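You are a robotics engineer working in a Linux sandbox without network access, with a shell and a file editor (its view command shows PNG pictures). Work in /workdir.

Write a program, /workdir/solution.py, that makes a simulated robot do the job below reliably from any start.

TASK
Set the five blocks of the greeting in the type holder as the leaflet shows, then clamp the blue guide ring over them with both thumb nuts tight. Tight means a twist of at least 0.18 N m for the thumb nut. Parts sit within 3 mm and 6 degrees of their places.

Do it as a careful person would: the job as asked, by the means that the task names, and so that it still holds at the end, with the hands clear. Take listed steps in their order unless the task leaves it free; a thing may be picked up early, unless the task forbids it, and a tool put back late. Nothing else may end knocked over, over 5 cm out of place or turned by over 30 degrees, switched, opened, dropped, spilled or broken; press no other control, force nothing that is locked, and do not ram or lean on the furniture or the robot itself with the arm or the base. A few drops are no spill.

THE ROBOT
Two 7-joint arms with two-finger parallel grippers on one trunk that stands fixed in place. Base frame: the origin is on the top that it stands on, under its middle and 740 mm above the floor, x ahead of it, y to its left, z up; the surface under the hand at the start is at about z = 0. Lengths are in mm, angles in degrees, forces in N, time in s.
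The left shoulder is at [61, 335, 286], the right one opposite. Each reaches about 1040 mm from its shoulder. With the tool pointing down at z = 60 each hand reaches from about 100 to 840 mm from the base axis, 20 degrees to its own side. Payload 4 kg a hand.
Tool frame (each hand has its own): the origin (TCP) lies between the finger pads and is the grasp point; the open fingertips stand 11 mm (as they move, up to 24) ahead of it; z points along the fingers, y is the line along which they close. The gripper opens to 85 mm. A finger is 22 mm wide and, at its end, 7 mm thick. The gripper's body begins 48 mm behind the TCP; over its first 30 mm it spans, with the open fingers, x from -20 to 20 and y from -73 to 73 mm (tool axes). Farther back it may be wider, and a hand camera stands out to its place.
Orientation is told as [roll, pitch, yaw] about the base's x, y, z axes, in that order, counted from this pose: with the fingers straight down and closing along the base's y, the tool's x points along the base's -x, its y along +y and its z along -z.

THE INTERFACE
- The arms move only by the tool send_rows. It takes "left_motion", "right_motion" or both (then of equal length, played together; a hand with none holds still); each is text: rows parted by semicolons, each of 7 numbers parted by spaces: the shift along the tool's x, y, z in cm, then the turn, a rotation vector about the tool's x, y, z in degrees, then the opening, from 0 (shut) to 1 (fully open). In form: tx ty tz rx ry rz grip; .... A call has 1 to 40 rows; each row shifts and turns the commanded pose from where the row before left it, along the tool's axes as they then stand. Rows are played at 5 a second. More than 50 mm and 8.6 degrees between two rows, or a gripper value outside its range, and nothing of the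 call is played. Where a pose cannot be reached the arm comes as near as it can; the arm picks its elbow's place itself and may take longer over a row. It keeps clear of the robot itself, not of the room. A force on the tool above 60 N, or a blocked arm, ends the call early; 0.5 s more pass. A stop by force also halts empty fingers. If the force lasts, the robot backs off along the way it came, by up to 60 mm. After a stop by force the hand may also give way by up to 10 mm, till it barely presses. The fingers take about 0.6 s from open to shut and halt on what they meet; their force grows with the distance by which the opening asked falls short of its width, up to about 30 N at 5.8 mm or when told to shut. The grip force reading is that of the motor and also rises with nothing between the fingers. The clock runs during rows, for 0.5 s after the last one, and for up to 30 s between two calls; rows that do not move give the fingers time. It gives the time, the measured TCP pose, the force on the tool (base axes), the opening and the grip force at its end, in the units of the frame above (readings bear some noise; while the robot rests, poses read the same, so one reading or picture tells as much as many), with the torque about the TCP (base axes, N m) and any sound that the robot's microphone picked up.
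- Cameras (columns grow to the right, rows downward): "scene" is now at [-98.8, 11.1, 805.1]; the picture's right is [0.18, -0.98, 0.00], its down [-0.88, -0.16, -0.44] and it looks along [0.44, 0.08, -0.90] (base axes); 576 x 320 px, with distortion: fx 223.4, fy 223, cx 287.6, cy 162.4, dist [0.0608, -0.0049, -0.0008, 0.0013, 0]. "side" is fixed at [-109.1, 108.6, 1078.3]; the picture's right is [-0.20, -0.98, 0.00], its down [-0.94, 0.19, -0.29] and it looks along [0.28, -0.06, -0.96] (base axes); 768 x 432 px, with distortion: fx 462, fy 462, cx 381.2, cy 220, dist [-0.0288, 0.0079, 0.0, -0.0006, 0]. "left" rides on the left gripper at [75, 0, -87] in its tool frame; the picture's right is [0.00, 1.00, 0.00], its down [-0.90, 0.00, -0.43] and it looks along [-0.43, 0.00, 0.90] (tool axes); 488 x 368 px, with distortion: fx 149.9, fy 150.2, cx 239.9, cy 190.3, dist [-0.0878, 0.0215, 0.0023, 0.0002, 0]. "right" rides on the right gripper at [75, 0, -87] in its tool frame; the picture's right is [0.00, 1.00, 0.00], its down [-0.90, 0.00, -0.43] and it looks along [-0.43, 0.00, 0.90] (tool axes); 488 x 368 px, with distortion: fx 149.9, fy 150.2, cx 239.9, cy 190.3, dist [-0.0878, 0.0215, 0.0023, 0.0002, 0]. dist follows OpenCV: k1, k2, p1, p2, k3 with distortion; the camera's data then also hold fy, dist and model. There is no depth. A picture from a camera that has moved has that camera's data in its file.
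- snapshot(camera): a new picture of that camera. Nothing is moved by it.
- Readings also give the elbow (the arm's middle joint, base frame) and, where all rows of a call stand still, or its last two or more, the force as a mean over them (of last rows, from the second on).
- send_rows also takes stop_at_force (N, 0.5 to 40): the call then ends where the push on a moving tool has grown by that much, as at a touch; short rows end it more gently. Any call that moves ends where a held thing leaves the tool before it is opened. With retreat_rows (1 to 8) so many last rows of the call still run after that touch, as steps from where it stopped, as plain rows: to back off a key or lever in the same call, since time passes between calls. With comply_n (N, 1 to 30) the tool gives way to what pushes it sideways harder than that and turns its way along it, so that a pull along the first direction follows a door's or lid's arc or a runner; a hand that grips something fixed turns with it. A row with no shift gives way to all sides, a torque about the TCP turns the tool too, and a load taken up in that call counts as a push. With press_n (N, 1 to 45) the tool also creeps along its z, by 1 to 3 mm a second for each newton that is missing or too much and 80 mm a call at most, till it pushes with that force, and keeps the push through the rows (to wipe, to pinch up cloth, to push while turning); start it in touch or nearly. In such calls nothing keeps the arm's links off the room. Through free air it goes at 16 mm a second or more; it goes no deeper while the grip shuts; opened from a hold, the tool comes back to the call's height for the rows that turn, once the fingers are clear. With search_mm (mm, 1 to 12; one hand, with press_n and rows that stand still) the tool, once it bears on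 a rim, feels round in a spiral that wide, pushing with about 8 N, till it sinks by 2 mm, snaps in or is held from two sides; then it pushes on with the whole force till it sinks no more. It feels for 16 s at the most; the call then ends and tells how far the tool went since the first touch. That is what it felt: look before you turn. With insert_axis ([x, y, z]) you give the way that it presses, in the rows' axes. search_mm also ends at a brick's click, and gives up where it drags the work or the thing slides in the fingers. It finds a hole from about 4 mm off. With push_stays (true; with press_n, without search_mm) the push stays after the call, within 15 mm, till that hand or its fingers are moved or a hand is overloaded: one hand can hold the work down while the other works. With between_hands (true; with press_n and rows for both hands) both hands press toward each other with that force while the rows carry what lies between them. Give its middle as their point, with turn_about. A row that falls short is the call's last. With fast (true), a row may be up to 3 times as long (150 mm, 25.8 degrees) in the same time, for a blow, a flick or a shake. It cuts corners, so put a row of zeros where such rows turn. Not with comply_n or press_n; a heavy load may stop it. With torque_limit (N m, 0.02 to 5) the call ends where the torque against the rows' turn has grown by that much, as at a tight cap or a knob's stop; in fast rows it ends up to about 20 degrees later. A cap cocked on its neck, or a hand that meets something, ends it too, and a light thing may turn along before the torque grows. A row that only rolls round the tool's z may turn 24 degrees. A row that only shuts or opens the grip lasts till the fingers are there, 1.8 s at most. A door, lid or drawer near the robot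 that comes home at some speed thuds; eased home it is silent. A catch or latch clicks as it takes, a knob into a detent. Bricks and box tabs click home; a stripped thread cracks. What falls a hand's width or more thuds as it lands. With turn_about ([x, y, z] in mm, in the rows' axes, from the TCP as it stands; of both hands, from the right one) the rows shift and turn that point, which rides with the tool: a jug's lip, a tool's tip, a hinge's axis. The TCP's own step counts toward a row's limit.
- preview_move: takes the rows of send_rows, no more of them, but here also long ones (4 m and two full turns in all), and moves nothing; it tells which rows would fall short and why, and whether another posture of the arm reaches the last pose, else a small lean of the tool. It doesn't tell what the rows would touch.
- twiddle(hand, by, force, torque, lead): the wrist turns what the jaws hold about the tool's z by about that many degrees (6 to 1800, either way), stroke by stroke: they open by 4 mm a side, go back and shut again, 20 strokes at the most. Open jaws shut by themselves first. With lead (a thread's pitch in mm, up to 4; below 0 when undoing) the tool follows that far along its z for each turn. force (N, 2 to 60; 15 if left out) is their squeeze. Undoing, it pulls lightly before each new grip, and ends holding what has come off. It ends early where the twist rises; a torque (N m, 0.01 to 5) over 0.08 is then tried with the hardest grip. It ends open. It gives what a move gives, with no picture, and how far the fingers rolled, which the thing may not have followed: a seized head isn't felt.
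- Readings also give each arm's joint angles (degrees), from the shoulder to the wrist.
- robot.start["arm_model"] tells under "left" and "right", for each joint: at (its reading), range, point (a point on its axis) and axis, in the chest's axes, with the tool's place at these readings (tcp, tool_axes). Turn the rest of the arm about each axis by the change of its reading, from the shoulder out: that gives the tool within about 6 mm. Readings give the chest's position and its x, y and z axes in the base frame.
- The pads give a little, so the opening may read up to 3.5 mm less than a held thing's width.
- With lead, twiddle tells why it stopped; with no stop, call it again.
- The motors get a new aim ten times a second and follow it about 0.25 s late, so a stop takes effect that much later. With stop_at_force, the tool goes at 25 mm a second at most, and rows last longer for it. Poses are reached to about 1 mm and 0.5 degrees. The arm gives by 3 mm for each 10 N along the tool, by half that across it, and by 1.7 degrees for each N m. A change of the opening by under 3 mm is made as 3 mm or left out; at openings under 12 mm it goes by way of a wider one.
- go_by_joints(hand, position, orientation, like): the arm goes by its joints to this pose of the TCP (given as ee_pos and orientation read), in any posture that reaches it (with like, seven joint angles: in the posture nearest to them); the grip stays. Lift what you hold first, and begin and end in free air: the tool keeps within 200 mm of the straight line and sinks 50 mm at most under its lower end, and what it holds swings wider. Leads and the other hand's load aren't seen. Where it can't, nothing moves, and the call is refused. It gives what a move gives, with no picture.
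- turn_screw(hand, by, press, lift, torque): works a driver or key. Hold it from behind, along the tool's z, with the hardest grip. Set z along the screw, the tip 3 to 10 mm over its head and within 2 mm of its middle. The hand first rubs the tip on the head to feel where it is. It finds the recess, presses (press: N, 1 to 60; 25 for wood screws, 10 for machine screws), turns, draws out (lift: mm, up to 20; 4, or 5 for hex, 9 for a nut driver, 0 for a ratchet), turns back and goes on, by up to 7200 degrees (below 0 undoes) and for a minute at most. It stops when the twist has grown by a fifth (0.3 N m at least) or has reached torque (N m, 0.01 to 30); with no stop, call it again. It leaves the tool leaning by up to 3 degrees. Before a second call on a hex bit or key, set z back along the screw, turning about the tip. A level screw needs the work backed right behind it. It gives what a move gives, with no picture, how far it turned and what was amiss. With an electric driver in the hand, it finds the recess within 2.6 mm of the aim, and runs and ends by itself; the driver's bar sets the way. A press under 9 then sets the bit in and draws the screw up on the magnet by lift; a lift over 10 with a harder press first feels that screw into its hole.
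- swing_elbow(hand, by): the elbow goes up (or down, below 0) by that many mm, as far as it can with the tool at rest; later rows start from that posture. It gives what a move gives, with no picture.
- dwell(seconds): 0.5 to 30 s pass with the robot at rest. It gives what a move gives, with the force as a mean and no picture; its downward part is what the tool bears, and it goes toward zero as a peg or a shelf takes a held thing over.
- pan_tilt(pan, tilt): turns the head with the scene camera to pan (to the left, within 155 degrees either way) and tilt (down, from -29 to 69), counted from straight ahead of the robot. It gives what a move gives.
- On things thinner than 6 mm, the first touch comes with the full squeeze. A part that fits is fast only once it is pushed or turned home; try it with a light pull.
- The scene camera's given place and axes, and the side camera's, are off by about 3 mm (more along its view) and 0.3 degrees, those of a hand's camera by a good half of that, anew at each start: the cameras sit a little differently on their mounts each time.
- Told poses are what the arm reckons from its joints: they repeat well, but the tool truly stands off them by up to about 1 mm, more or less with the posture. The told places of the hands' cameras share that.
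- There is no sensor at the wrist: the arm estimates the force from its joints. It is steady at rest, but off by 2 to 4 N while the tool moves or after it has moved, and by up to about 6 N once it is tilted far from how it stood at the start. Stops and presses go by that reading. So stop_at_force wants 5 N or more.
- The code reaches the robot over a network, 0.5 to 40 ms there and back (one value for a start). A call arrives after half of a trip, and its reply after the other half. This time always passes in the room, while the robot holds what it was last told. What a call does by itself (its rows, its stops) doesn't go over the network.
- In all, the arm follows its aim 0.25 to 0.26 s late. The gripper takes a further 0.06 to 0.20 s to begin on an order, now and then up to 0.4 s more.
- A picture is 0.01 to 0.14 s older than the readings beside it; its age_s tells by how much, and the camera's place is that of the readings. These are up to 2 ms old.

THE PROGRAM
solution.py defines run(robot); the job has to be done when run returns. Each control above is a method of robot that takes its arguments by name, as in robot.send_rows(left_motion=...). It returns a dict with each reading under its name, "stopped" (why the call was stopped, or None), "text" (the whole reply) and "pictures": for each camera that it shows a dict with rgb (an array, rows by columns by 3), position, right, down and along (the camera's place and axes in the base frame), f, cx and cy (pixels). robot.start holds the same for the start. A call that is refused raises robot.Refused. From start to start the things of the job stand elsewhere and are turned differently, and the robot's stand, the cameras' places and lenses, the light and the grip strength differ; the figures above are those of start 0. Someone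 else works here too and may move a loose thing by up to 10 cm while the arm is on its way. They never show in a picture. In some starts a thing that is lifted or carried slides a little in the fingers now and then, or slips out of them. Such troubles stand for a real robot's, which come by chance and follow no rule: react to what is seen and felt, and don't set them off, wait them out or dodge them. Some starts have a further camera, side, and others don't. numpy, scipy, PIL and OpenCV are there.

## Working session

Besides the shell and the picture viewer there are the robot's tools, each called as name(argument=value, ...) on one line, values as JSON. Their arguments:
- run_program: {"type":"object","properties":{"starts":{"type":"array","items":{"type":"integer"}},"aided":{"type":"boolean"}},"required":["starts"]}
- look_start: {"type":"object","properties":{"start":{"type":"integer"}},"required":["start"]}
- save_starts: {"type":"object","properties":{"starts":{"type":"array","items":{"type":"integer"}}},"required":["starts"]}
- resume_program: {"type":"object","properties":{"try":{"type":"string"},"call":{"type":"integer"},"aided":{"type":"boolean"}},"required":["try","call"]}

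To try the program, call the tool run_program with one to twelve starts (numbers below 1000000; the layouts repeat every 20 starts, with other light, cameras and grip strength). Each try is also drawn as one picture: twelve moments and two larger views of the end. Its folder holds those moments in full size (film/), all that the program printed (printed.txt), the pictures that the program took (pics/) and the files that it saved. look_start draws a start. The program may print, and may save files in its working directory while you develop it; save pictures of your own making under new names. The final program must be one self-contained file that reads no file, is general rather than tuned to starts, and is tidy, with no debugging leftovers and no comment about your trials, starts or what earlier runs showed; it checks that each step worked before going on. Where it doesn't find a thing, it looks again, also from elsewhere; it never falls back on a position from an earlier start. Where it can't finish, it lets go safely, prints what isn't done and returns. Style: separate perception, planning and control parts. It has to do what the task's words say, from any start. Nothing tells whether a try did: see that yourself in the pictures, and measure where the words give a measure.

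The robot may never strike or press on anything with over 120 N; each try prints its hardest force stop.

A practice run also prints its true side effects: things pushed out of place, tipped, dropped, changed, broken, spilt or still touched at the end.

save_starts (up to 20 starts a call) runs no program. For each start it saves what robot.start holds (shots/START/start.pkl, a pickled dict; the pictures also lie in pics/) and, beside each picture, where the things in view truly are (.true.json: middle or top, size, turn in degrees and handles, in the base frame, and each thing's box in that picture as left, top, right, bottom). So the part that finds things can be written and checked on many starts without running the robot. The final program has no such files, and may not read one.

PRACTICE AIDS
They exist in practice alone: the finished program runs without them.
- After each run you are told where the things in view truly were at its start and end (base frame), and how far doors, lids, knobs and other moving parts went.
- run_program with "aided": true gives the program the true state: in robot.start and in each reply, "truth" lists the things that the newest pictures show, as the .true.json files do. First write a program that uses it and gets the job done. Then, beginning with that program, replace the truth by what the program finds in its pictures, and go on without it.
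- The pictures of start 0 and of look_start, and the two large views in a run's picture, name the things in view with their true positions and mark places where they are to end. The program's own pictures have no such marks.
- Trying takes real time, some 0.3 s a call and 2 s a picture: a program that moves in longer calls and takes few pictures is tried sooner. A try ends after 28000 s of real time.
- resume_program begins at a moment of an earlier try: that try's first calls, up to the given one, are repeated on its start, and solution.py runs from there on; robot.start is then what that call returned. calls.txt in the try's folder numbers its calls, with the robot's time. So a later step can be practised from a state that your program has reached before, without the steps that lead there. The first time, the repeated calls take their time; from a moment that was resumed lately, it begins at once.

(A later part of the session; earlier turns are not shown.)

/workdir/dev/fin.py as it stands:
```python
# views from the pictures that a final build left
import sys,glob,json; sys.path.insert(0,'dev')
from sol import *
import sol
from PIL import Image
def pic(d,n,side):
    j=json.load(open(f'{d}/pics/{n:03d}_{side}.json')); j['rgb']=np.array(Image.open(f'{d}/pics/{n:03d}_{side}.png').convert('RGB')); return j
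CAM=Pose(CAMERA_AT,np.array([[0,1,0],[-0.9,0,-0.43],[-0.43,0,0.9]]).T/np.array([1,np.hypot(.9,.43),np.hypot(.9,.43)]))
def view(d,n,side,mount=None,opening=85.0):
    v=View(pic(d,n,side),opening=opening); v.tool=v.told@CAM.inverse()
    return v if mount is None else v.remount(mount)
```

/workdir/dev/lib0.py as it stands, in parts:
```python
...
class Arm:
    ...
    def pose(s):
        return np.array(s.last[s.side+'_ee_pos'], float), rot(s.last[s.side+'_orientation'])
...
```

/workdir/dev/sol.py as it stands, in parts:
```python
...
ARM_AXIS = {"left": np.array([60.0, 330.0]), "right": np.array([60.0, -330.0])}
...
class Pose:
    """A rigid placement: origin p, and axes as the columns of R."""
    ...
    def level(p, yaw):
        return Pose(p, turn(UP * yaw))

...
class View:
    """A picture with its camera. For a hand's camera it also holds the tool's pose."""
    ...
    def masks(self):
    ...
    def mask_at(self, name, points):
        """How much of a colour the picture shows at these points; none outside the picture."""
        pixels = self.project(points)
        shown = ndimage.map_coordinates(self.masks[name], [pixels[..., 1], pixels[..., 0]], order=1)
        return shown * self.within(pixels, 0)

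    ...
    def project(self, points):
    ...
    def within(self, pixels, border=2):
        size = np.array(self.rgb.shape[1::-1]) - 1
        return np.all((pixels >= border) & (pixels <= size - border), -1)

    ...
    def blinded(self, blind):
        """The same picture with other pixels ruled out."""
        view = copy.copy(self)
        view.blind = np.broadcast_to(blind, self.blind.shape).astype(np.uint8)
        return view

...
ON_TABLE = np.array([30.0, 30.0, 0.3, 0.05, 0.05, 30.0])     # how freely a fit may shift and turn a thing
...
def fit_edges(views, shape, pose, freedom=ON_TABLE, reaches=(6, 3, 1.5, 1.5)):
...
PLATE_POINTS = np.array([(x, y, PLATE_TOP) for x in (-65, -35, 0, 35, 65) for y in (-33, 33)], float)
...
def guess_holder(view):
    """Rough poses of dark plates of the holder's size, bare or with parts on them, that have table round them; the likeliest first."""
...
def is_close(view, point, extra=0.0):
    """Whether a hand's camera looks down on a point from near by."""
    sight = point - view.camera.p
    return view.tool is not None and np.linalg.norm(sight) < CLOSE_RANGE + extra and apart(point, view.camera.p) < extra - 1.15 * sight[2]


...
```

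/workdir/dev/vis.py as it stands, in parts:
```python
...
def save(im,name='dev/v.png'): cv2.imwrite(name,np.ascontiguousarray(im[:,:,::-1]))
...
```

```bash
cd /workdir; cmp solution.py backup/solution_044.py && echo same; ls runs/044_start60/pics | grep png | tr '\n' ' '; echo; cat src/d_scene.py
```

```text
same
000_left.png 000_right.png 000_scene.png 000_side.png 006_scene.png 007_side.png 013_right.png 016_right.png 020_right.png 023_right.png 026_right.png 030_right.png 034_right.png 037_right.png 040_right.png 044_right.png 047_right.png 050_right.png 054_right.png 058_right.png 061_right.png 064_right.png 068_right.png 072_scene.png 073_side.png 079_right.png 082_right.png 086_right.png 089_right.png 094_right.png 099_right.png 103_right.png 107_right.png 112_right.png 117_right.png 121_right.png 124_right.png 129_right.png 134_right.png 137_right.png 141_right.png 145_right.png 149_right.png 152_right.png 155_right.png 160_right.png 163_right.png 167_right.png 170_right.png 175_right.png 178_right.png 181_right.png 184_right.png 189_right.png 194_scene.png 195_side.png 197_scene.png 199_scene.png 203_right.png 206_right.png 209_right.png 213_right.png 216_right.png 219_right.png 222_right.png 225_right.png 228_right.png 232_right.png 235_right.png 238_right.png 241_right.png 248_left.png 255_right.png 
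# ======================================================================================
# Perception: finding things on the table
# ======================================================================================

LEAFLET_WIDTH, LEAFLET_HEIGHT, LEAFLET_LEAN, LEAFLET_DEPTH = 420.0, 265.0, 0.5, 193.0
TABLE_FRONT = 590.0         # from the leaflet's foot to the table's front edge
MAP_LOW, MAP_HIGH = np.array([-120.0, -800.0]), np.array([950.0, 850.0])


def table_map(step):
    """Points of a grid over the table, by x and y."""
    xs, ys = (np.arange(low, high, step) for low, high in zip(MAP_LOW, MAP_HIGH))
    return np.stack([*np.meshgrid(xs, ys, indexing="ij"), np.zeros((len(xs), len(ys)))], -1)


def box_kernel(boxes, yaw, step):
    """A filter over the table map that takes the mean over turned boxes (x from, x to, y from, y to)."""
    reach = int(max(np.hypot(max(-b[0], b[1]), max(-b[2], b[3])) for b in boxes) / step) + 1
    grid = np.stack([*np.meshgrid(*[np.arange(-reach, reach + 1) * step] * 2, indexing="ij")], -1)
    x, y = np.moveaxis(grid @ turn(UP * yaw)[:2, :2], -1, 0)
    inside = sum((x >= b[0]) & (x <= b[1]) & (y >= b[2]) & (y <= b[3]) for b in boxes)
    return (inside / inside.sum()).astype(np.float32)


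def best_places(score_at, yaws, grid, count):
    """The highest peaks of a score over the table map and a list of turns."""
    scores = np.array([score_at(yaw) for yaw in yaws])
    best, which = scores.max(0), scores.argmax(0)
    peaks = np.argwhere(best == ndimage.maximum_filter(best, 7))
    peaks = sorted(map(tuple, peaks), key=lambda at: -best[at])[:count]
    return [(Pose.level(grid[at], yaws[which[at]]), float(best[at])) for at in peaks]


def leaflet_points(xs, heights):
    """Points on the leaflet's face. Its origin is the middle of its foot, and its y points to the wall."""
    return np.array([(x, z * LEAFLET_LEAN, z) for x in xs for z in heights])


def leaflet_score(views, pose):
    """High where the table is seen all round the leaflet's face but never through it, and the face is printed paper."""
    half = LEAFLET_WIDTH / 2
    along = np.linspace(6 - half, half - 6, 22)
    face = np.vstack([leaflet_points(along, (7, 14, 60, 110, 160, 240)), leaflet_points(along[[0, -1]], range(20, 160, 12))])
    foot = np.array([(x, -y, 0) for x in along for y in (5, 12)])
    beside = leaflet_points((-half - 6, -half - 16, half + 6, half + 16), (5, 20, 35, 50, 65, 80))

    def table_at(points):
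        return np.max([view.mask_at("table", pose(points)) for view in views], 0).mean()

    def printed(view):
        paper, ink = (view.mask_at(name, pose(face)).mean() for name in ("paper", "print"))
        return min(paper / 0.3, ink / 0.1, 1.0)

    return table_at(foot) + 0.5 * table_at(beside) - 3 * table_at(face) + 0.7 * max(map(printed, views))


def find_leaflet(views):
    """The leaflet's pose, or None."""
    step, half = 8.0, LEAFLET_WIDTH / 2
    grid = table_map(step)
    table = np.max([view.mask_at("table", grid) for view in views], 0)
    ahead = (grid[..., 0] > 200) & (np.linalg.norm(grid, axis=-1) < 850)

    def score_at(yaw):
        front, back, ends = (cv2.filter2D(table, -1, box_kernel(boxes, yaw, step)) for boxes in (
            [(-half, half, -24, 0)], [(-half, half, 0, 50)], [(-half - 40, -half, 0, 30), (half, half + 40, 0, 30)]))
        return (front + 0.4 * ends - 2 * back) * ahead * (grid @ heading(yaw + 90) > 0)

    found = []
    for pose, _ in best_places(score_at, np.arange(-170.0, -8.0, 3.0), grid, 8):
        score = leaflet_score(views, pose)
        for size in (16, 8, 8, 4, 4, 2, 2):
            for move in (*np.eye(3), *-np.eye(3)):
                tried = pose @ Pose.level((2 * size * move[0], size * move[1], 0), size * move[2] / 4)
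                new = leaflet_score(views, tried)
                if new > score:
                    pose, score = tried, new
        found.append((score, pose))
    score, pose = max(found, key=lambda f: f[0])
    return pose if score > 1.45 else None


def guess_holder(view):
    """Rough poses of dark plates of the holder's size, bare or with parts on them, that have table round them; the likeliest first."""
    step, (a, b) = 6.0, np.array(PLATE) / 2
    grid = table_map(step) + UP * PLATE_TOP * 0.7
    table, grey = view.mask_at("table", grid), view.mask_at("dark", grid)
    plate = np.maximum(grey, view.mask_at("print", grid))

    def score_at(yaw):
        inside = cv2.filter2D(plate - table, -1, box_kernel([(-a, a, -b, b)], yaw, step))
        rim = [(-a, a, b, b + 18), (-a, a, -b - 18, -b), (a, a + 18, -b, b), (-a - 18, -a, -b, b)]
        return inside + cv2.filter2D(table - grey, -1, box_kernel(rim, yaw, step))

    return [(pose.shifted(-UP * pose.p[2]), score) for pose, score in best_places(score_at, np.arange(0.0, 180.0, 6.0), grid, 3)
            if score > 1.0 and all(solid.distance(pose.p) > b / 2 for solid in ROBOT_SOLIDS)][:2]


@dataclass
class Island:
    """A patch of one colour in a picture."""
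    pixels: np.ndarray
    places: np.ndarray      # of its pixels, on a level plane
    area: float             # mm^2
    shore: float            # share of the pixels round it that show the table
    whole: bool             # neither cut by the picture's border nor by the gripper

    @property
    def centre(self):
        return self.places.mean(0)

    @property
    def radius(self):
        return float(np.linalg.norm(self.places - self.centre, axis=1).max())


def islands(view, colour, z, known=()):
    """The patches of a colour, apart from what lies within the hulls of the known point sets."""
    labels, _ = ndimage.label(view.masks[colour] * (1 - (view.shadow(known) | view.blind)), np.ones((3, 3)))
    found = []
    for number, (rows, columns) in enumerate(ndimage.find_objects(labels), 1):
        window = tuple(slice(max(s.start - 5, 0), s.stop + 5) for s in (rows, columns))
        own = labels[window] == number
        if not 3 <= own.sum() <= 20000:
            continue
        corner = np.array([window[1].start, window[0].start])
        pixels = np.argwhere(own)[:, ::-1] + corner
        if view.rays(pixels)[:, 2].max() > -0.35:
            continue
        places = view.on_level(pixels, z)
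        steps = view.on_level(pixels.mean(0) + np.array([[0, 0], [1, 0], [0, 1]]), z)
        area = len(pixels) * abs(np.cross(steps[1] - steps[0], steps[2] - steps[0])[2])
        distance = ndimage.distance_transform_edt(~ndimage.binary_fill_holes(own))
        shore = view.masks["table"][window][(distance > 2) & (distance <= 4)]
        found.append(Island(pixels, places, area, float(shore.mean()) if shore.size else 0.0, bool(view.sees(places, 0.0).all())))
    return found


def guess_ring(view, z):
    """Rough poses of blue patches of the ring's size."""
    poses = []
    for island in islands(view, "blue", z):
        if island.area > 2200 and 55 < island.radius < 110 and island.shore > 0.2:
            spread = island.places[:, :2] - island.centre[:2]
            poses.append(Pose.level(island.centre, bearing(np.linalg.svd(spread, full_matrices=False)[2][0])))
    return poses


def small_things(view, known=()):
    """Patches of wood or brass that are of a block's or a nut's size and stand on the table."""
    return [island for island in islands(view, "warm", 12.0, known)
            if 70 < island.area < 4500 and island.radius < 70 and island.shore > 0.3]
```

View /workdir/runs/044_start60/film.png

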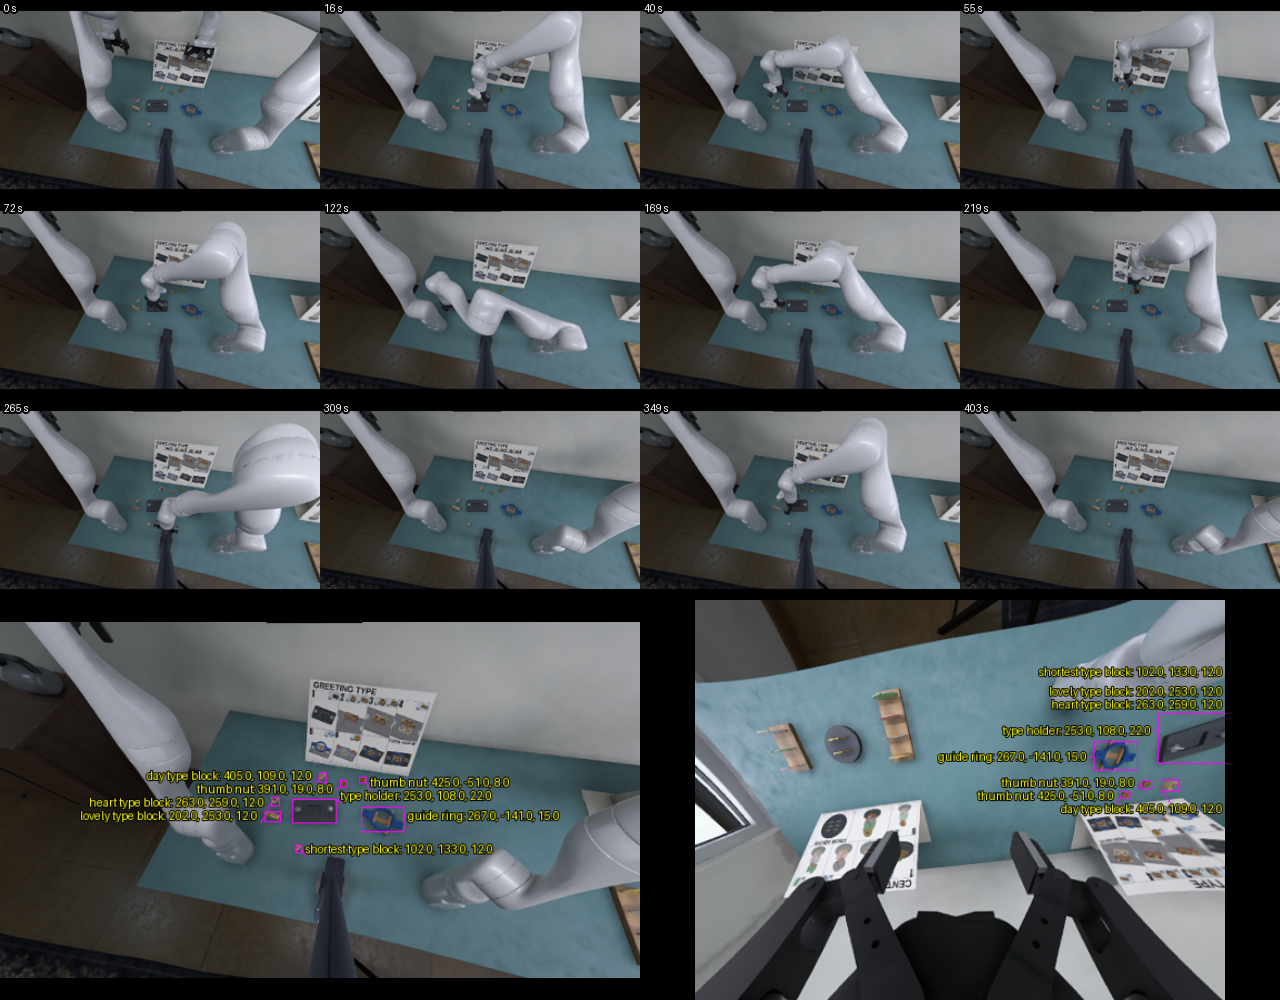

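```bash
cd /workdir; cat src/b_view.py
```

```text
# ======================================================================================
# Perception: pictures, and fitting the edges of a known shape to them
# ======================================================================================

TABLE_COLOUR = np.array([72.0, 100.0, 107.0], np.float32)


def balanced(rgb):
    """The picture with its colours scaled so that the table has its usual colour."""
    smooth = cv2.GaussianBlur(rgb, (0, 0), 2.0)[::3, ::3].reshape(-1, 3)
    red, green, blue = smooth.T
    table = smooth[(green - red > 0.085 * (green + red + 20)) & (blue < 1.35 * green) & (blue > 0.8 * green)]
    return rgb * (TABLE_COLOUR / np.median(table, 0)) if len(table) > 200 else rgb


class View:
    """A picture with its camera. For a hand's camera it also holds the tool's pose."""

    def __init__(self, picture, tool=None, opening=None):
        self.rgb = balanced(np.asarray(picture["rgb"], np.float32))
        self.told = Pose(picture["position"], np.array([picture[k] for k in ("right", "down", "along")]).T)
        self.camera = self.told
        self.focal = np.array([picture["f"], picture.get("fy", picture["f"])], float)
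        self.middle = np.array([picture["cx"], picture["cy"]], float)
        self.dist = np.array(picture.get("dist", np.zeros(5)), float)
        self.tool, self.opening = tool, opening
        self.blind = np.zeros(self.rgb.shape[:2], np.uint8)

    @cached_property
    def masks(self):
        red, green, blue = np.moveaxis(cv2.GaussianBlur(self.rgb, (0, 0), 0.8), -1, 0)
        greenish = green - red > 0.065 * (green + red + 20)
        deep_blue = (blue > 1.28 * green + 3) & (blue > 1.5 * red + 8)
        warm = red - blue > 0.05 * (red + blue + 20)
        grey = ~greenish & ~deep_blue & ~warm
        masks = {"table": greenish & (blue < 1.26 * green) & (blue > red), "blue": deep_blue, "warm": warm,
                 "brass": (red - blue > 0.36 * (red + blue + 20)) & (green > 0.62 * red),
                 "paper": grey & (green > 105), "dark": grey & (green < 115),
                 "print": ndimage.binary_dilation(warm | deep_blue, iterations=2)}
        return {name: mask.astype(np.float32) for name, mask in masks.items()}

    def mask_at(self, name, points):
        """How much of a colour the picture shows at these points; none outside the picture."""
        pixels = self.project(points)
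        shown = ndimage.map_coordinates(self.masks[name], [pixels[..., 1], pixels[..., 0]], order=1)
        return shown * self.within(pixels, 0)

    def remount(self, mount):
        """Apply a correction of the camera's place on the hand (shift and turn in the tool's axes)."""
        self.camera = self.told.nudged(np.r_[self.tool.R @ mount[:3], self.tool.R @ mount[3:]])
        return self

    def project(self, points):
        q = (np.asarray(points, float) - self.camera.p) @ self.camera.R
        depth = np.maximum(q[..., 2], 1e-3)
        x, y = q[..., 0] / depth, q[..., 1] / depth
        k1, k2, p1, p2, k3 = self.dist
        r = np.minimum(x * x + y * y, 6.0)
        gain = 1 + r * (k1 + r * (k2 + r * k3))
        bent = [x * gain + 2 * p1 * x * y + p2 * (r + 2 * x * x), y * gain + p1 * (r + 2 * y * y) + 2 * p2 * x * y]
        return np.stack(bent, -1) * self.focal + self.middle

    def rays(self, pixels):
        pixels = np.asarray(pixels, float)
        flat = ((pixels - self.middle) / self.focal).reshape(-1, 1, 2)
        xy = cv2.undistortPointsIter(flat, np.eye(3), self.dist, None, None, (cv2.TERM_CRITERIA_COUNT, 20, 0))
        xy = xy.reshape(pixels.shape)
        return np.concatenate([xy, np.ones_like(xy[..., :1])], -1) @ self.camera.R.T

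    def on_level(self, pixels, z):
        rays = self.rays(pixels)
        return self.camera.p + rays * ((z - self.camera.p[2]) / np.minimum(rays[..., 2:], -1e-6))

    def sample(self, pixels):
        pixels = np.asarray(pixels, np.float32)
        return cv2.remap(self.rgb, pixels[..., 0], pixels[..., 1], cv2.INTER_CUBIC, borderMode=cv2.BORDER_REPLICATE)

    def within(self, pixels, border=2):
        size = np.array(self.rgb.shape[1::-1]) - 1
        return np.all((pixels >= border) & (pixels <= size - border), -1)

    def shadow(self, hulls):
        """The pixels that the convex hulls of some point sets cover."""
        mask = np.zeros_like(self.blind)
        for points in hulls:
            if np.all((points - self.camera.p) @ self.camera.R[:, 2] > 10):
                cv2.fillConvexPoly(mask, cv2.convexHull(np.round(self.project(points)).astype(np.int32)), 1)
        return mask

    def hide(self, hulls):
        """Mark what a held thing keeps the camera from seeing."""
        self.blind = cv2.dilate(self.shadow(hulls), np.ones((7, 7), np.uint8))

    def blinded(self, blind):
        """The same picture with other pixels ruled out."""
        view = copy.copy(self)
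        view.blind = np.broadcast_to(blind, self.blind.shape).astype(np.uint8)
        return view

    def sees(self, points, margin=2.0):
        """Which points lie in the picture and are not hidden by the camera's own gripper or its load."""
        points = np.asarray(points, float)
        pixels = self.project(points)
        seen = self.within(pixels) & (ndimage.map_coordinates(self.blind, [pixels[..., 1], pixels[..., 0]], order=0) == 0)
        if self.tool is not None:
            seen &= ~self.behind_gripper(points, margin)
        return seen

    def behind_gripper(self, points, margin):
        to_tool = self.tool.inverse()
        eye, local = to_tool(self.camera.p), to_tool(points)
        hidden = np.zeros(local.shape[:-1], bool)
        for low, high in gripper_boxes(self.opening):
            hidden |= crosses_box(eye, local, low - margin, high + margin)
        return hidden


def gripper_boxes(opening):
    """Boxes in the tool's frame that hold the fingers, their links and the gripper's body."""
    half, tip = opening / 2, finger_reach(opening)
    boxes = [([-38, -45, -150], [38, 45, -72]), ([-20, -40, -72], [20, 40, -46])]
    for low, high in (([-11, half, tip - 38], [11, half + 7.5, tip]),
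                      ([-14, half + 1, tip - 52], [14, half + 30, tip - 36]),
                      ([-20, min(half, 12), -80], [20, max(half + 31, 52), tip - 48])):
        boxes += [(low, high), ([low[0], -high[1], low[2]], [high[0], -low[1], high[2]])]
    return [(np.array(low, float), np.array(high, float)) for low, high in boxes]


def crosses_box(eye, points, low, high):
    """Whether the lines from the eye to the points pass through an axis-parallel box."""
    way = points - eye
    way = np.where(np.abs(way) < 1e-9, 1e-9, way)
    a, b = (low - eye) / way, (high - eye) / way
    enter, leave = np.minimum(a, b).max(-1), np.maximum(a, b).min(-1)
    return (enter < leave) & (enter < 1) & (leave > 0)


@dataclass
class Edges:
    """Points on a shape's level edges with their outward normals, and the mix of red, green and
    blue that is higher inside the edge than outside."""
    points: np.ndarray
    normals: np.ndarray
    mix: np.ndarray

    @staticmethod
    def line(a, b, normal, mix, spacing=3.0):
        count = max(2, int(np.linalg.norm(np.subtract(b, a)) / spacing) + 1)
        return Edges(np.linspace(a, b, count), np.tile(np.array(normal, float), (count, 1)), np.tile(mix, (count, 1)))

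    @staticmethod
    def circle(centre, radius, mix, spacing=2.5):
        """A negative radius makes a hole."""
        count = max(12, int(2 * np.pi * abs(radius) / spacing))
        out = np.array([heading(a) for a in np.arange(count) * 360.0 / count])
        return Edges(centre + abs(radius) * out, np.sign(radius) * out, np.tile(mix, (count, 1)))

    @staticmethod
    def rectangle(length, width, z, mix, corner, spacing=3.0):
        a, b = length / 2, width / 2
        sides = []
        for s in (1, -1):
            sides.append(Edges.line((corner - a, s * b, z), (a - corner, s * b, z), (0, s, 0), mix, spacing))
            sides.append(Edges.line((s * a, corner - b, z), (s * a, b - corner, z), (s, 0, 0), mix, spacing))
        return Edges.join(sides)

    @staticmethod
    def join(parts):
        return Edges(*(np.vstack([getattr(e, k) for e in parts]) for k in ("points", "normals", "mix")))

    def only(self, keep):
        return Edges(self.points[keep], self.normals[keep], self.mix[keep])

    def facing(self, eye):
        """Tangent of the angle at which the eye looks onto the wall under each edge point."""
        sight = eye - self.points
        return (sight * self.normals).sum(1) / np.maximum(sight[:, 2], 1.0)


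@dataclass
class EdgeHits:
    """Where the points of a shape's edges were found in a view."""
    view: View
    points: np.ndarray
    pixels: np.ndarray
    normals: np.ndarray
    weights: np.ndarray
    sought: int

    def misses(self, pose):
        return ((self.view.project(pose(self.points)) - self.pixels) * self.normals).sum(1)


def find_edges(view, shape, pose, reach):
    """Search up to `reach` pixels across each visible edge point for the strongest fitting step."""
    edges = shape(pose.inverse()(view.camera.p))
    edges = edges.only(view.sees(pose(edges.points)))
    if len(edges.points) == 0:
        return EdgeHits(view, edges.points, np.zeros((0, 2)), np.zeros((0, 2)), np.zeros(0), 0)
    at = view.project(pose(edges.points))
    along = view.project(pose(edges.points + 0.1 * np.cross(UP, edges.normals))) - at
    along /= np.linalg.norm(along, axis=1, keepdims=True) + 1e-12
    across = along[:, ::-1] * [1, -1]
    outward = view.project(pose(edges.points + 0.1 * edges.normals)) - at
    across *= np.sign((across * outward).sum(1, keepdims=True))
    step, pad = 0.25, 8
    offsets = np.arange(-round(reach / step) - pad, round(reach / step) + pad + 1) * step
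    line = at[:, None] + across[:, None] * offsets[:, None]
    colour = np.mean([view.sample(line + k * along[:, None]) for k in (-1, 0, 1)], 0)
    profile = np.einsum("nkc,nc->nk", colour, edges.mix)
    fall = -ndimage.gaussian_filter1d(profile, 0.55 / step, axis=1, order=1)[:, pad:-pad] / step
    offsets = offsets[pad:-pad]
    peak = np.argmax(fall * (1 - 0.4 * (offsets / reach) ** 2), 1)
    rows = np.arange(len(peak))
    for _ in range(3):
        peak = np.clip(peak, 1, len(offsets) - 2)
        before, here, after = (fall[rows, peak + k] for k in (-1, 0, 1))
        peak = peak + (after > here) - (before > here)
    peak = np.clip(peak, 1, len(offsets) - 2)
    before, here, after = (fall[rows, peak + k] for k in (-1, 0, 1))
    good = (here >= before) & (here >= after) & (here > 2.5)
    offset = offsets[peak] + step * 0.5 * (after - before) / np.maximum(2 * here - before - after, 1e-6)
    pixels = at + across * offset[:, None]
    return EdgeHits(view, edges.points[good], pixels[good], across[good], np.minimum(here[good] / 8, 1), len(at))


def solve(residuals, size, steps=4):
    """Robust Gauss-Newton from zero. `residuals` gives (data, prior) in units of their scatter."""
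    x = np.zeros(size)
    for _ in range(steps):
        data, prior = residuals(x)
        now = np.r_[data, prior]
        slopes = np.array([np.r_[residuals(x + 0.01 * e)] - now for e in np.eye(size)]).T / 0.01
        weight = np.r_[1 / np.sqrt(1 + (data / 1.5) ** 2), np.ones(len(prior))]
        x = x - np.linalg.lstsq(slopes * weight[:, None], now * weight, rcond=None)[0]
    return x


ON_TABLE = np.array([30.0, 30.0, 0.3, 0.05, 0.05, 30.0])     # how freely a fit may shift and turn a thing
EDGE_SCATTER = 0.3                                            # pixels


@dataclass
class Fit:
    pose: Pose
    share: float        # of the visible edge points, those that lie where the pose puts them
    count: int
    spread: float       # of those points across their main direction, in mm

    @property
    def is_sure(self):
        return self.share > 0.6 and self.count > 50 and self.spread > 20


def fit_edges(views, shape, pose, freedom=ON_TABLE, reaches=(6, 3, 1.5, 1.5)):
    start = pose
    for reach in reaches:
        hits = [find_edges(view, shape, pose, reach) for view in views]
        scatter = max(EDGE_SCATTER, reach / 5)

        def residuals(x):
            moved = pose.nudged(x)
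            return np.concatenate([h.misses(moved) * h.weights for h in hits]) / scatter, start.step_to(moved) / freedom

        pose = pose.nudged(solve(residuals, 6))
    close = np.vstack([h.points[np.abs(h.misses(pose)) < 0.7] for h in hits])
    spread = np.sqrt(max(np.linalg.eigvalsh(np.cov(close[:, :2].T))[0], 0.0)) if len(close) > 3 else 0.0
    return Fit(pose, len(close) / max(1, sum(h.sought for h in hits)), len(close), spread)


def fit_mount(views, shape, pose):
    """Find how the camera really sits on the hand, from views of one thing with the hand turned differently."""
    mount, start = np.zeros(6), pose
    mount_freedom = np.array([2.0, 2.0, 2.0, 0.15, 0.15, 0.05])
    for reach in (6, 3, 1.5, 1.5):
        hits = [find_edges(view.remount(mount), shape, pose, reach) for view in views]
        scatter = max(EDGE_SCATTER, reach / 5)

        def residuals(x):
            moved = pose.nudged(x[:6])
            for view in views:
                view.remount(mount + x[6:])
            return (np.concatenate([h.misses(moved) * h.weights for h in hits]) / scatter,
                    np.r_[start.step_to(moved) / ON_TABLE, (mount + x[6:]) / mount_freedom])

        x = solve(residuals, 12)
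        pose, mount = pose.nudged(x[:6]), mount + x[6:]
    for view in views:
        view.remount(mount)
    return mount, fit_edges(views, shape, pose, reaches=(1.5,))


NOT_TEAL = np.array([1.0, -0.8, -0.2])
BRIGHT = np.array([0.34, 0.33, 0.33])
BLUE = np.array([-0.3, -0.7, 1.0])
PAPER = np.array([1.0, -0.4, 0.0])
PLATE_POINTS = np.array([(x, y, PLATE_TOP) for x in (-65, -35, 0, 35, 65) for y in (-33, 33)], float)
RING_POINTS = np.array([(RING_OUTER + RING_INNER) / 2 * heading(a) for a in range(0, 360, 30)])
TAB_POINTS = np.array([(s * x, y, 0) for s in (1, -1) for x in (50, 56, 62, 68) for y in (-11, -7, 7, 11)], float)


def holder_shape(eye, ringed=False):
    """The plate's outline as it stands against the table, and the collars unless the ring hides them."""
    top, foot = (Edges.rectangle(*PLATE, z, NOT_TEAL, 9.0) for z in (PLATE_TOP, 0.0))
    rim = Edges.join([top.only(top.facing(eye) < 0.02), foot.only(foot.facing(eye) > (0.1 if ringed else np.inf))])

    def sight_at(z):
        return rim.points + (eye - rim.points) * ((z - rim.points[:, 2]) / (eye[2] - rim.points[:, 2]))[:, None]

    hidden = np.zeros(len(rim.points), bool)
    for z in (COLLAR_TOP, COLLAR_TOP + RING_THICK, STUD_TOP) if ringed else (COLLAR_TOP,):
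        x, y, _ = np.abs(sight_at(z)).T
        hidden |= np.hypot(x - STUD_X, y) < COLLAR_RADIUS + 3.5
        if ringed and z < STUD_TOP:
            hidden |= (np.hypot(x, y) < RING_OUTER + 3) | ((x < TAB_END + 3) & (y < TAB_WIDTH / 2 + 3))
    collars = [Edges.circle(np.array([x, 0.0, COLLAR_TOP]), COLLAR_RADIUS, BRIGHT, 2.0) for x in (STUD_X, -STUD_X)]
    return Edges.join([rim.only(~hidden)] + ([] if ringed else collars))


def ring_shape(eye):
    """The ring's origin is in its upper face."""
    outer = Edges.circle(np.zeros(3), RING_OUTER, BLUE)
    parts = [outer.only(np.abs(outer.points[:, 1]) > TAB_WIDTH / 2 + 3), Edges.circle(np.zeros(3), -RING_INNER, BLUE)]
    for s in (1, -1):
        parts.append(Edges.line((s * TAB_END, -8, 0), (s * TAB_END, 8, 0), (s, 0, 0), BLUE, 2.0))
        for y in (TAB_WIDTH / 2, -TAB_WIDTH / 2):
            parts.append(Edges.line((s * 47, y, 0), (s * 68, y, 0), (0, np.sign(y), 0), BLUE, 2.0))
    edges = Edges.join(parts)
    holes = [Edges.circle(np.array([s * STUD_X, 0.0, 0.0]), -HOLE_RADIUS, BLUE, 1.3) for s in (1, -1)]
    return Edges.join([edges.only(edges.facing(eye) < 0.02)] + holes)


def fit_ring(views, guess, freedom):
    """The ring's pose, or None. Its circles fit however it is turned, so the turn is taken from the tabs."""
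    def tabs_shown(pose):
        return np.concatenate([view.mask_at("blue", pose(TAB_POINTS))[view.sees(pose(TAB_POINTS))] for view in views])

    pose = fit_edges(views, ring_shape, guess, freedom, (10, 6, 3)).pose
    turned = [pose @ Pose.level((0, 0, 0), yaw) for yaw in sorted(range(-90, 90, 3), key=abs)]
    fit = fit_edges(views, ring_shape, max(turned, key=lambda p: np.sum(tabs_shown(p) - 0.5)), freedom)
    tabs = tabs_shown(fit.pose)
    note("ring fit", ps(fit.pose), round(fit.share, 2), fit.count, round(fit.spread), len(tabs), tabs.sum().round(1))  #dbg
    return fit.pose if fit.is_sure and fit.share > 0.72 and len(tabs) > 7 and tabs.mean() > 0.8 else None
```

```bash
cd /workdir; cat > dev/t55.py <<'E'
import sys; sys.path.insert(0,'dev')
from fin import *
import sol
d='runs/044_start60'
H=Pose.level((253,108,0),-79)
ims=[]
for f in sorted(glob.glob(d+'/pics/*.png')):
    n,side=f.split('/')[-1][:-4].split('_'); n=int(n)
    v=view(d,n,side) if side in ARM_AXIS else View(pic(d,n,side))
    g=guess_holder(v)
    close=is_close(v,H.p,30.0)
    out='%3d %-5s close %d guesses %s'%(n,side,close,[(p.p[:2].round().tolist(),round(p.yaw),round(s,2)) for p,s in g])
    if close:
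        fit=fit_edges([v.blinded(v.blind+v.masks['print'])],holder_shape,H,ON_TABLE,(9,5,3,1.5,1.5))
        out+=' | true-start fit %s share %.2f n %d spread %.0f'%(fit.pose.p.round(1),fit.share,fit.count,fit.spread)
        out+=' table %.2f dark %.2f'%(v.mask_at('table',H(PLATE_POINTS)).mean(),v.mask_at('dark',H(PLATE_POINTS)).mean())
    if g or close: print(out)
    if close and len(ims)<6: ims.append(np.clip(v.rgb,0,255).astype(np.uint8))
W=np.vstack([np.hstack(ims[:3]),np.hstack(ims[3:6])]) if len(ims)>=6 else np.hstack(ims)
Image.fromarray(W).save('/tmp/s60.png')
E
python3 dev/t55.py
```

```text
  0 left  close 0 guesses [([252.0, 106.0], 96, 1.35), ([312.0, 652.0], 6, 1.23)]
  0 right close 0 guesses [([702.0, 448.0], 96, 1.1), ([732.0, 454.0], 174, 1.07)]
  0 scene close 0 guesses [([252.0, 106.0], 102, 1.73), ([270.0, -146.0], 54, 1.28)]
  0 side  close 0 guesses [([258.0, 112.0], 102, 1.82), ([96.0, 652.0], 0, 1.22)]
  6 scene close 0 guesses [([258.0, 106.0], 102, 1.68), ([270.0, -146.0], 60, 1.29)]
  7 side  close 0 guesses [([258.0, 112.0], 102, 1.81), ([270.0, -140.0], 66, 1.17)]
 13 right close 1 guesses [] | true-start fit [253.7 107.7  -0.3] share 1.00 n 43 spread 36 table 0.00 dark 0.00
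 16 right close 1 guesses [] | true-start fit [253.7 107.8  -0.4] share 1.00 n 44 spread 35 table 0.00 dark 0.00
 20 right close 1 guesses [] | true-start fit [253. 108.   0.] share 0.00 n 0 spread 0 table 0.00 dark 0.00
 23 right close 1 guesses [] | true-start fit [253. 108.   0.] share 0.00 n 0 spread 0 table 0.00 dark 0.00
 34 right close 1 guesses [] | true-start fit [253. 108.   0.] share 0.00 n 0 spread 0 table 0.00 dark 0.19
 37 right close 1 guesses [] | true-start fit [253.1 107.9  -0.1] share 1.00 n 10 spread 14 table 0.00 dark 0.00
 40 right close 1 guesses [] | true-start fit [251.2 107.6   0. ] share 1.00 n 3 spread 0 table 0.00 dark 0.01
 44 right close 1 guesses [] | true-start fit [253.3 108.1   0. ] share 1.00 n 10 spread 15 table 0.00 dark 0.00
 47 right close 1 guesses [([372.0, 94.0], 12, 1.01)] | true-start fit [252.7 107.5   0. ] share 0.11 n 3 spread 0 table 0.00 dark 0.00
 50 right close 1 guesses [] | true-start fit [252.9 108.4   0. ] share 1.00 n 2 spread 0 table 0.00 dark 0.00
 54 right close 1 guesses [] | true-start fit [259.  107.3  -0.2] share 0.90 n 9 spread 11 table 0.00 dark 0.00
 58 right close 1 guesses [] | true-start fit [253. 108.   0.] share 0.00 n 0 spread 0 table 0.00 dark 0.00
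 61 right close 1 guesses [] | true-start fit [253. 108.   0.] share 0.00 n 0 spread 0 table 0.00 dark 0.00
 64 right close 1 guesses [] | true-start fit [253. 108.   0.] share 0.00 n 0 spread 0 table 0.00 dark 0.00
 68 right close 1 guesses [] | true-start fit [248.7 105.3  -0.2] share 1.00 n 10 spread 9 table 0.00 dark 0.00
 72 scene close 0 guesses [([252.0, 106.0], 102, 1.68), ([270.0, -146.0], 60, 1.29)]
 73 side  close 0 guesses [([258.0, 112.0], 102, 1.79), ([270.0, -140.0], 84, 1.17)]
 79 right close 1 guesses [] | true-start fit [253.6 108.9  -0.4] share 1.00 n 26 spread 36 table 0.00 dark 0.00
 82 right close 1 guesses [] | true-start fit [252.8 109.    0. ] share 1.00 n 3 spread 0 table 0.00 dark 0.00
 86 right close 1 guesses [] | true-start fit [252.7 108.1  -0. ] share 1.00 n 11 spread 3 table 0.00 dark 0.00
 89 right close 1 guesses [] | true-start fit [253. 108.   0.] share 0.00 n 0 spread 0 table 0.00 dark 0.00
 94 right close 0 guesses [([204.0, 112.0], 66, 1.05)]
 99 right close 1 guesses [] | true-start fit [252.6 107.8   0. ] share 1.00 n 14 spread 0 table 0.00 dark 0.00
103 right close 1 guesses [] | true-start fit [253.4 107.8  -0. ] share 1.00 n 19 spread 0 table 0.00 dark 0.00
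112 right close 1 guesses [([366.0, 634.0], 66, 1.03)] | true-start fit [253.5 108.1   0. ] share 1.00 n 6 spread 5 table 0.00 dark 0.00
117 right close 1 guesses [] | true-start fit [252.8 109.2  -0. ] share 0.43 n 6 spread 0 table 0.00 dark 0.00
129 right close 1 guesses [] | true-start fit [252.9 109.2  -0. ] share 1.00 n 4 spread 0 table 0.00 dark 0.00
134 right close 1 guesses [] | true-start fit [253. 108.   0.] share 0.00 n 0 spread 0 table 0.00 dark 0.00
141 right close 1 guesses [] | true-start fit [253.6 108.1  -0. ] share 1.00 n 3 spread 0 table 0.00 dark 0.00
145 right close 1 guesses [] | true-start fit [253. 108.   0.] share 0.00 n 0 spread 0 table 0.00 dark 0.00
149 right close 1 guesses [] | true-start fit [253. 108.   0.] share 0.00 n 0 spread 0 table 0.00 dark 0.00
152 right close 1 guesses [] | true-start fit [253. 108.   0.] share 0.00 n 0 spread 0 table 0.00 dark 0.00
163 right close 1 guesses [] | true-start fit [253.6 105.8  -0. ] share 1.00 n 2 spread 0 table 0.00 dark 0.00
167 right close 1 guesses [] | true-start fit [253.3 106.3  -0. ] share 1.00 n 4 spread 0 table 0.00 dark 0.00
170 right close 1 guesses [] | true-start fit [253.  108.2  -0. ] share 1.00 n 4 spread 0 table 0.00 dark 0.00
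175 right close 1 guesses [] | true-start fit [253. 108.   0.] share 0.00 n 0 spread 0 table 0.00 dark 0.00
178 right close 1 guesses [] | true-start fit [253.8 107.7  -0.5] share 1.00 n 40 spread 32 table 0.00 dark 0.00
181 right close 1 guesses [] | true-start fit [254.3 107.6  -0.1] share 0.28 n 11 spread 19 table 0.00 dark 0.00
184 right close 1 guesses [] | true-start fit [252.6 107.9   0. ] share 1.00 n 6 spread 14 table 0.00 dark 0.00
189 right close 1 guesses [] | true-start fit [253.8 108.8  -0. ] share 0.67 n 16 spread 23 table 0.00 dark 0.00
194 scene close 0 guesses [([258.0, 106.0], 96, 1.66), ([270.0, -146.0], 54, 1.28)]
195 side  close 0 guesses [([258.0, 112.0], 102, 1.8), ([270.0, -140.0], 66, 1.16)]
197 scene close 0 guesses [([258.0, 106.0], 102, 1.74), ([276.0, -140.0], 54, 1.25)]
199 scene close 0 guesses [([252.0, 106.0], 102, 1.71), ([270.0, -146.0], 54, 1.28)]
203 right close 1 guesses [] | true-start fit [253.5 108.1  -0.2] share 1.00 n 9 spread 34 table 0.00 dark 0.00
209 right close 1 guesses [] | true-start fit [253. 108.   0.] share 0.00 n 0 spread 0 table 0.00 dark 0.00
213 right close 1 guesses [] | true-start fit [255.1 108.4  -0. ] share 1.00 n 1 spread 0 table 0.00 dark 0.00
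228 right close 1 guesses [] | true-start fit [253.1 112.7  -0. ] share 1.00 n 6 spread 9 table 0.00 dark 0.00
232 right close 1 guesses [] | true-start fit [252.8 108.   -0. ] share 1.00 n 2 spread 0 table 0.00 dark 0.00
255 right close 0 guesses [([414.0, -410.0], 126, 1.04)]
```

View /tmp/s60.png

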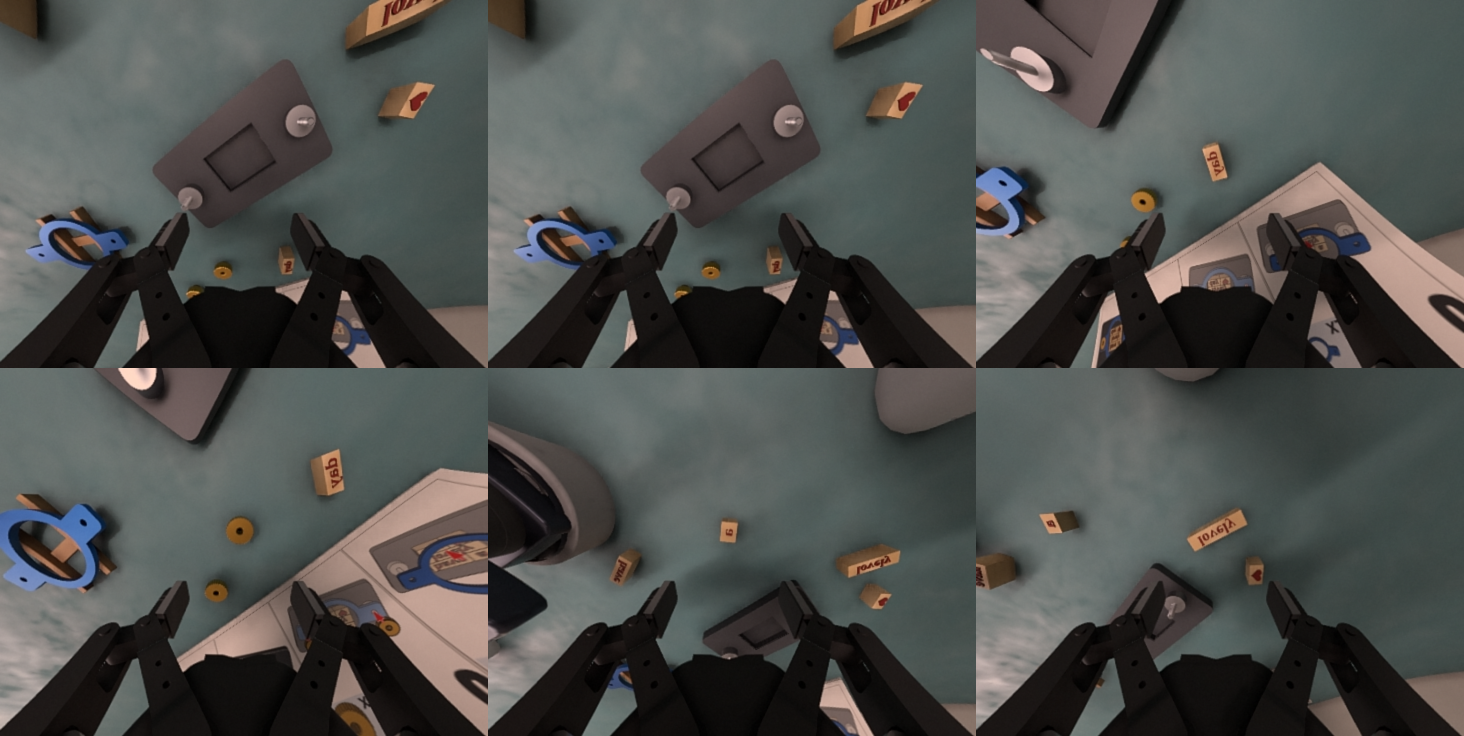

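```bash
cd /workdir; cat > dev/t56.py <<'E'
import sys; sys.path.insert(0,'dev')
from fin import *
d='runs/044_start60'
H=Pose.level((253,108,0),-79)
for n,side in ((0,'right'),(0,'left'),(13,'right'),(20,'right'),(34,'right'),(248,'left'),(6,'scene'),(7,'side')):
    p=pic(d,n,side); raw=p['rgb'].astype(np.float32); v=View(p)
    smooth = cv2.GaussianBlur(raw, (0, 0), 2.0)[::3, ::3].reshape(-1, 3)
    red, green, blue = smooth.T
    table = smooth[(green - red > 0.085 * (green + red + 20)) & (blue < 1.35 * green) & (blue > 0.8 * green)]
    px=v.project(H(PLATE_POINTS)); ok=v.within(px); px=px[ok].round().astype(int)
    ring=v.project(H([(x,y,0) for x in (-100,-50,0,50,100) for y in (-70,70)])); ring=ring[v.within(ring)].round().astype(int)
    f=lambda a,q: np.median(a[q[:,1],q[:,0]],0).round() if len(q) else None
    print(n,side,'table px',len(table),'of',len(smooth),np.median(table,0).round(),'| raw table',f(raw,ring),'plate',f(raw,px),'| bal table',f(v.rgb,ring),'plate',f(v.rgb,px))
ims=[pic(d,n,s)['rgb'] for n,s in ((0,'right'),(13,'right'),(0,'left'))]
Image.fromarray(np.hstack(ims)).save('/tmp/s60.png')
E
python3 dev/t56.py
```

```text
0 right table px 55 of 20049 [ 89. 118. 153.] | raw table [87. 95. 93.] plate [74. 64. 63.] | bal table [87. 95. 93.] plate [74. 64. 63.]
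0 left table px 6282 of 20049 [ 88. 118. 124.] | raw table [116. 151. 157.] plate [107. 113. 120.] | bal table [ 95. 128. 136.] plate [ 87.  95. 104.]
13 right table px 6 of 20049 [47. 58. 72.] | raw table [90. 99. 97.] plate [70. 60. 60.] | bal table [90. 99. 97.] plate [70. 60. 60.]
20 right table px 5 of 20049 [42. 57. 76.] | raw table [112. 120. 116.] plate [106.  91.  90.] | bal table [112. 120. 116.] plate [106.  91.  90.]
34 right table px 1 of 20049 [46. 57. 76.] | raw table [66. 70. 68.] plate [47. 42. 40.] | bal table [66. 70. 68.] plate [47. 42. 40.]
248 left table px 9665 of 20049 [ 73. 101. 105.] | raw table None plate None | bal table None plate None
6 scene table px 6165 of 20544 [ 74. 101. 109.] | raw table [ 72. 100. 108.] plate [54. 57. 64.] | bal table [ 70.  99. 106.] plate [53. 57. 63.]
7 side table px 16288 of 36864 [ 71.  95. 102.] | raw table [ 71.  96. 102.] plate [55. 56. 62.] | bal table [ 72. 101. 108.] plate [56. 59. 65.]
```

View /tmp/s60.png

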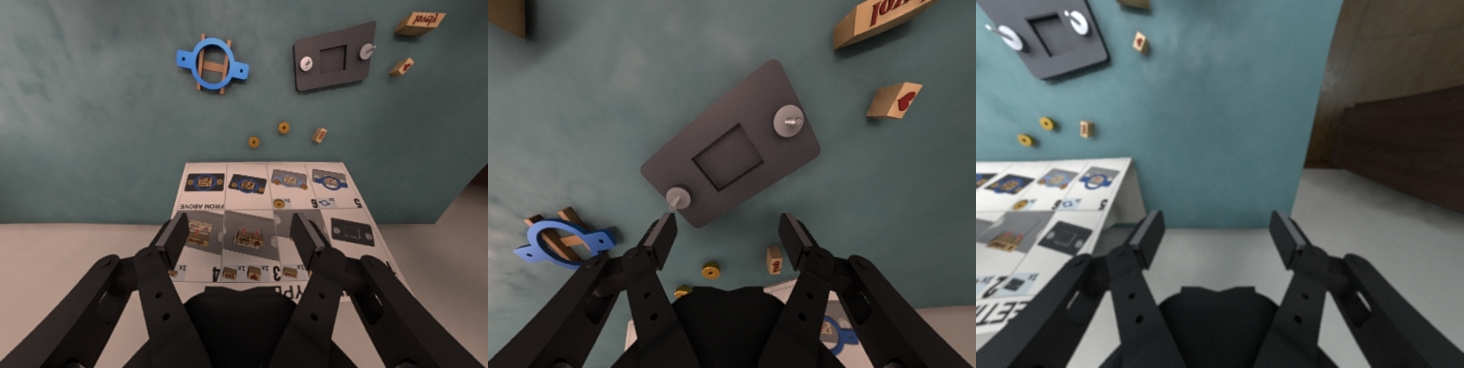

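```bash
cd /workdir; cat > dev/t57.py <<'E'
import sys; sys.path.insert(0,'dev')
from fin import *
import pickle,collections
def small(rgb): return cv2.GaussianBlur(rgb.astype(np.float32), (0, 0), 2.0)[::3, ::3].reshape(-1, 3)
def old(s):
    red, green, blue = s.T
    t = s[(green - red > 0.085 * (green + red + 20)) & (blue < 1.35 * green) & (blue > 0.8 * green)]
    return (np.median(t,0) if len(t)>200 else None), len(t)/len(s)
fs=glob.glob('shots/*/pics/*.png')
for r in ('034','039','044'):
    for d in sorted(glob.glob(f'runs/{r}_*')):
        g=sorted(glob.glob(d+'/pics/*.png')); fs+=g[:6]+g[6::3]
data=[]
for f in fs:
    if not f[:-4].endswith(('left','right','scene','side')): continue
    s=small(np.array(Image.open(f).convert('RGB'))); data.append((f,s.astype(np.float16)))
pickle.dump(data,open('/tmp/small.pkl','wb'))
cam=collections.defaultdict(list); shares=[]
for f,s in data:
    c,sh=old(s.astype(np.float32)); shares.append((sh,f))
    if c is not None: cam[(f.split('/')[1],f.split('_')[-1][:-4])].append([c[0]/c[1],c[2]/c[1],sh])
print(len(data),'pictures',len(cam),'cameras')
a=np.array([np.median(v,0) for v in cam.values()])
print('r/g',np.percentile(a[:,0],[0,2,10,50,90,98,100]).round(2)); print('b/g',np.percentile(a[:,1],[0,2,10,50,90,98,100]).round(2))
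print('log sd',np.log(a[:,:2]).std(0), 'corr',np.corrcoef(np.log(a[:,:2]).T)[0,1])
for sh,f in [x for x in sorted(shares) if 'start60' not in x[1]][:25]: print(round(sh,3),f)
E
python3 dev/t57.py
```

```text
1296 pictures 290 cameras
r/g [0.67 0.68 0.7  0.74 0.77 0.79 0.82]
b/g [0.97 0.99 1.02 1.08 1.13 1.17 1.21]
log sd [0.04 0.04] corr -0.7138187209239772
0.0 shots/19/pics/000_left.png
0.107 shots/1002/pics/000_scene.png
0.153 runs/034_start33/pics/000_scene.png
0.157 runs/034_start33/pics/009_scene.png
0.159 runs/034_start36/pics/000_scene.png
0.164 runs/034_start36/pics/089_scene.png
0.165 runs/034_start36/pics/111_scene.png
0.165 runs/034_start36/pics/006_scene.png
0.172 runs/039_start47/pics/000_scene.png
0.177 runs/039_start47/pics/006_scene.png
0.181 shots/1014/pics/000_scene.png
0.185 runs/039_start44/pics/000_scene.png
0.186 shots/1053/pics/000_scene.png
0.192 shots/3/pics/000_scene.png
0.192 shots/8/pics/000_scene.png
0.193 runs/034_start32/pics/406_scene.png
0.194 runs/039_start52/pics/000_scene.png
0.195 shots/4/pics/000_scene.png
0.203 runs/039_start52/pics/006_scene.png
0.204 runs/039_start44/pics/006_scene.png
0.204 shots/1034/pics/000_scene.png
0.204 runs/034_start32/pics/000_scene.png
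0.207 runs/034_start34/pics/000_scene.png
0.207 runs/044_start65/pics/000_scene.png
0.209 runs/034_start34/pics/006_scene.png
```

```bash
cd /workdir; python3 - <<'E'
from PIL import Image
import numpy as np
fs=['shots/19/pics/000_left.png','shots/19/pics/000_right.png','shots/1002/pics/000_scene.png']
W=Image.new('RGB',(488*2+576,368))
for i,f in enumerate(fs): W.paste(Image.open(f).convert('RGB'),(488*i,0))
W.save('/tmp/s60.png')
a=np.array(Image.open(fs[0]).convert('RGB')); print(a[60:100,200:280].reshape(-1,3).mean(0), a[330:360,220:270].reshape(-1,3).mean(0))
E
ls -d runs/*start19; for d in runs/*start19; do tail -1 $d/printed.txt | cut -c1-150; done
```

```text
[113.0728125 124.2765625 123.3759375] [15.96733333 13.47133333 12.15533333]
runs/022_start19
Done: the greeting is set, and the ring is clamped with both nuts tight.
```

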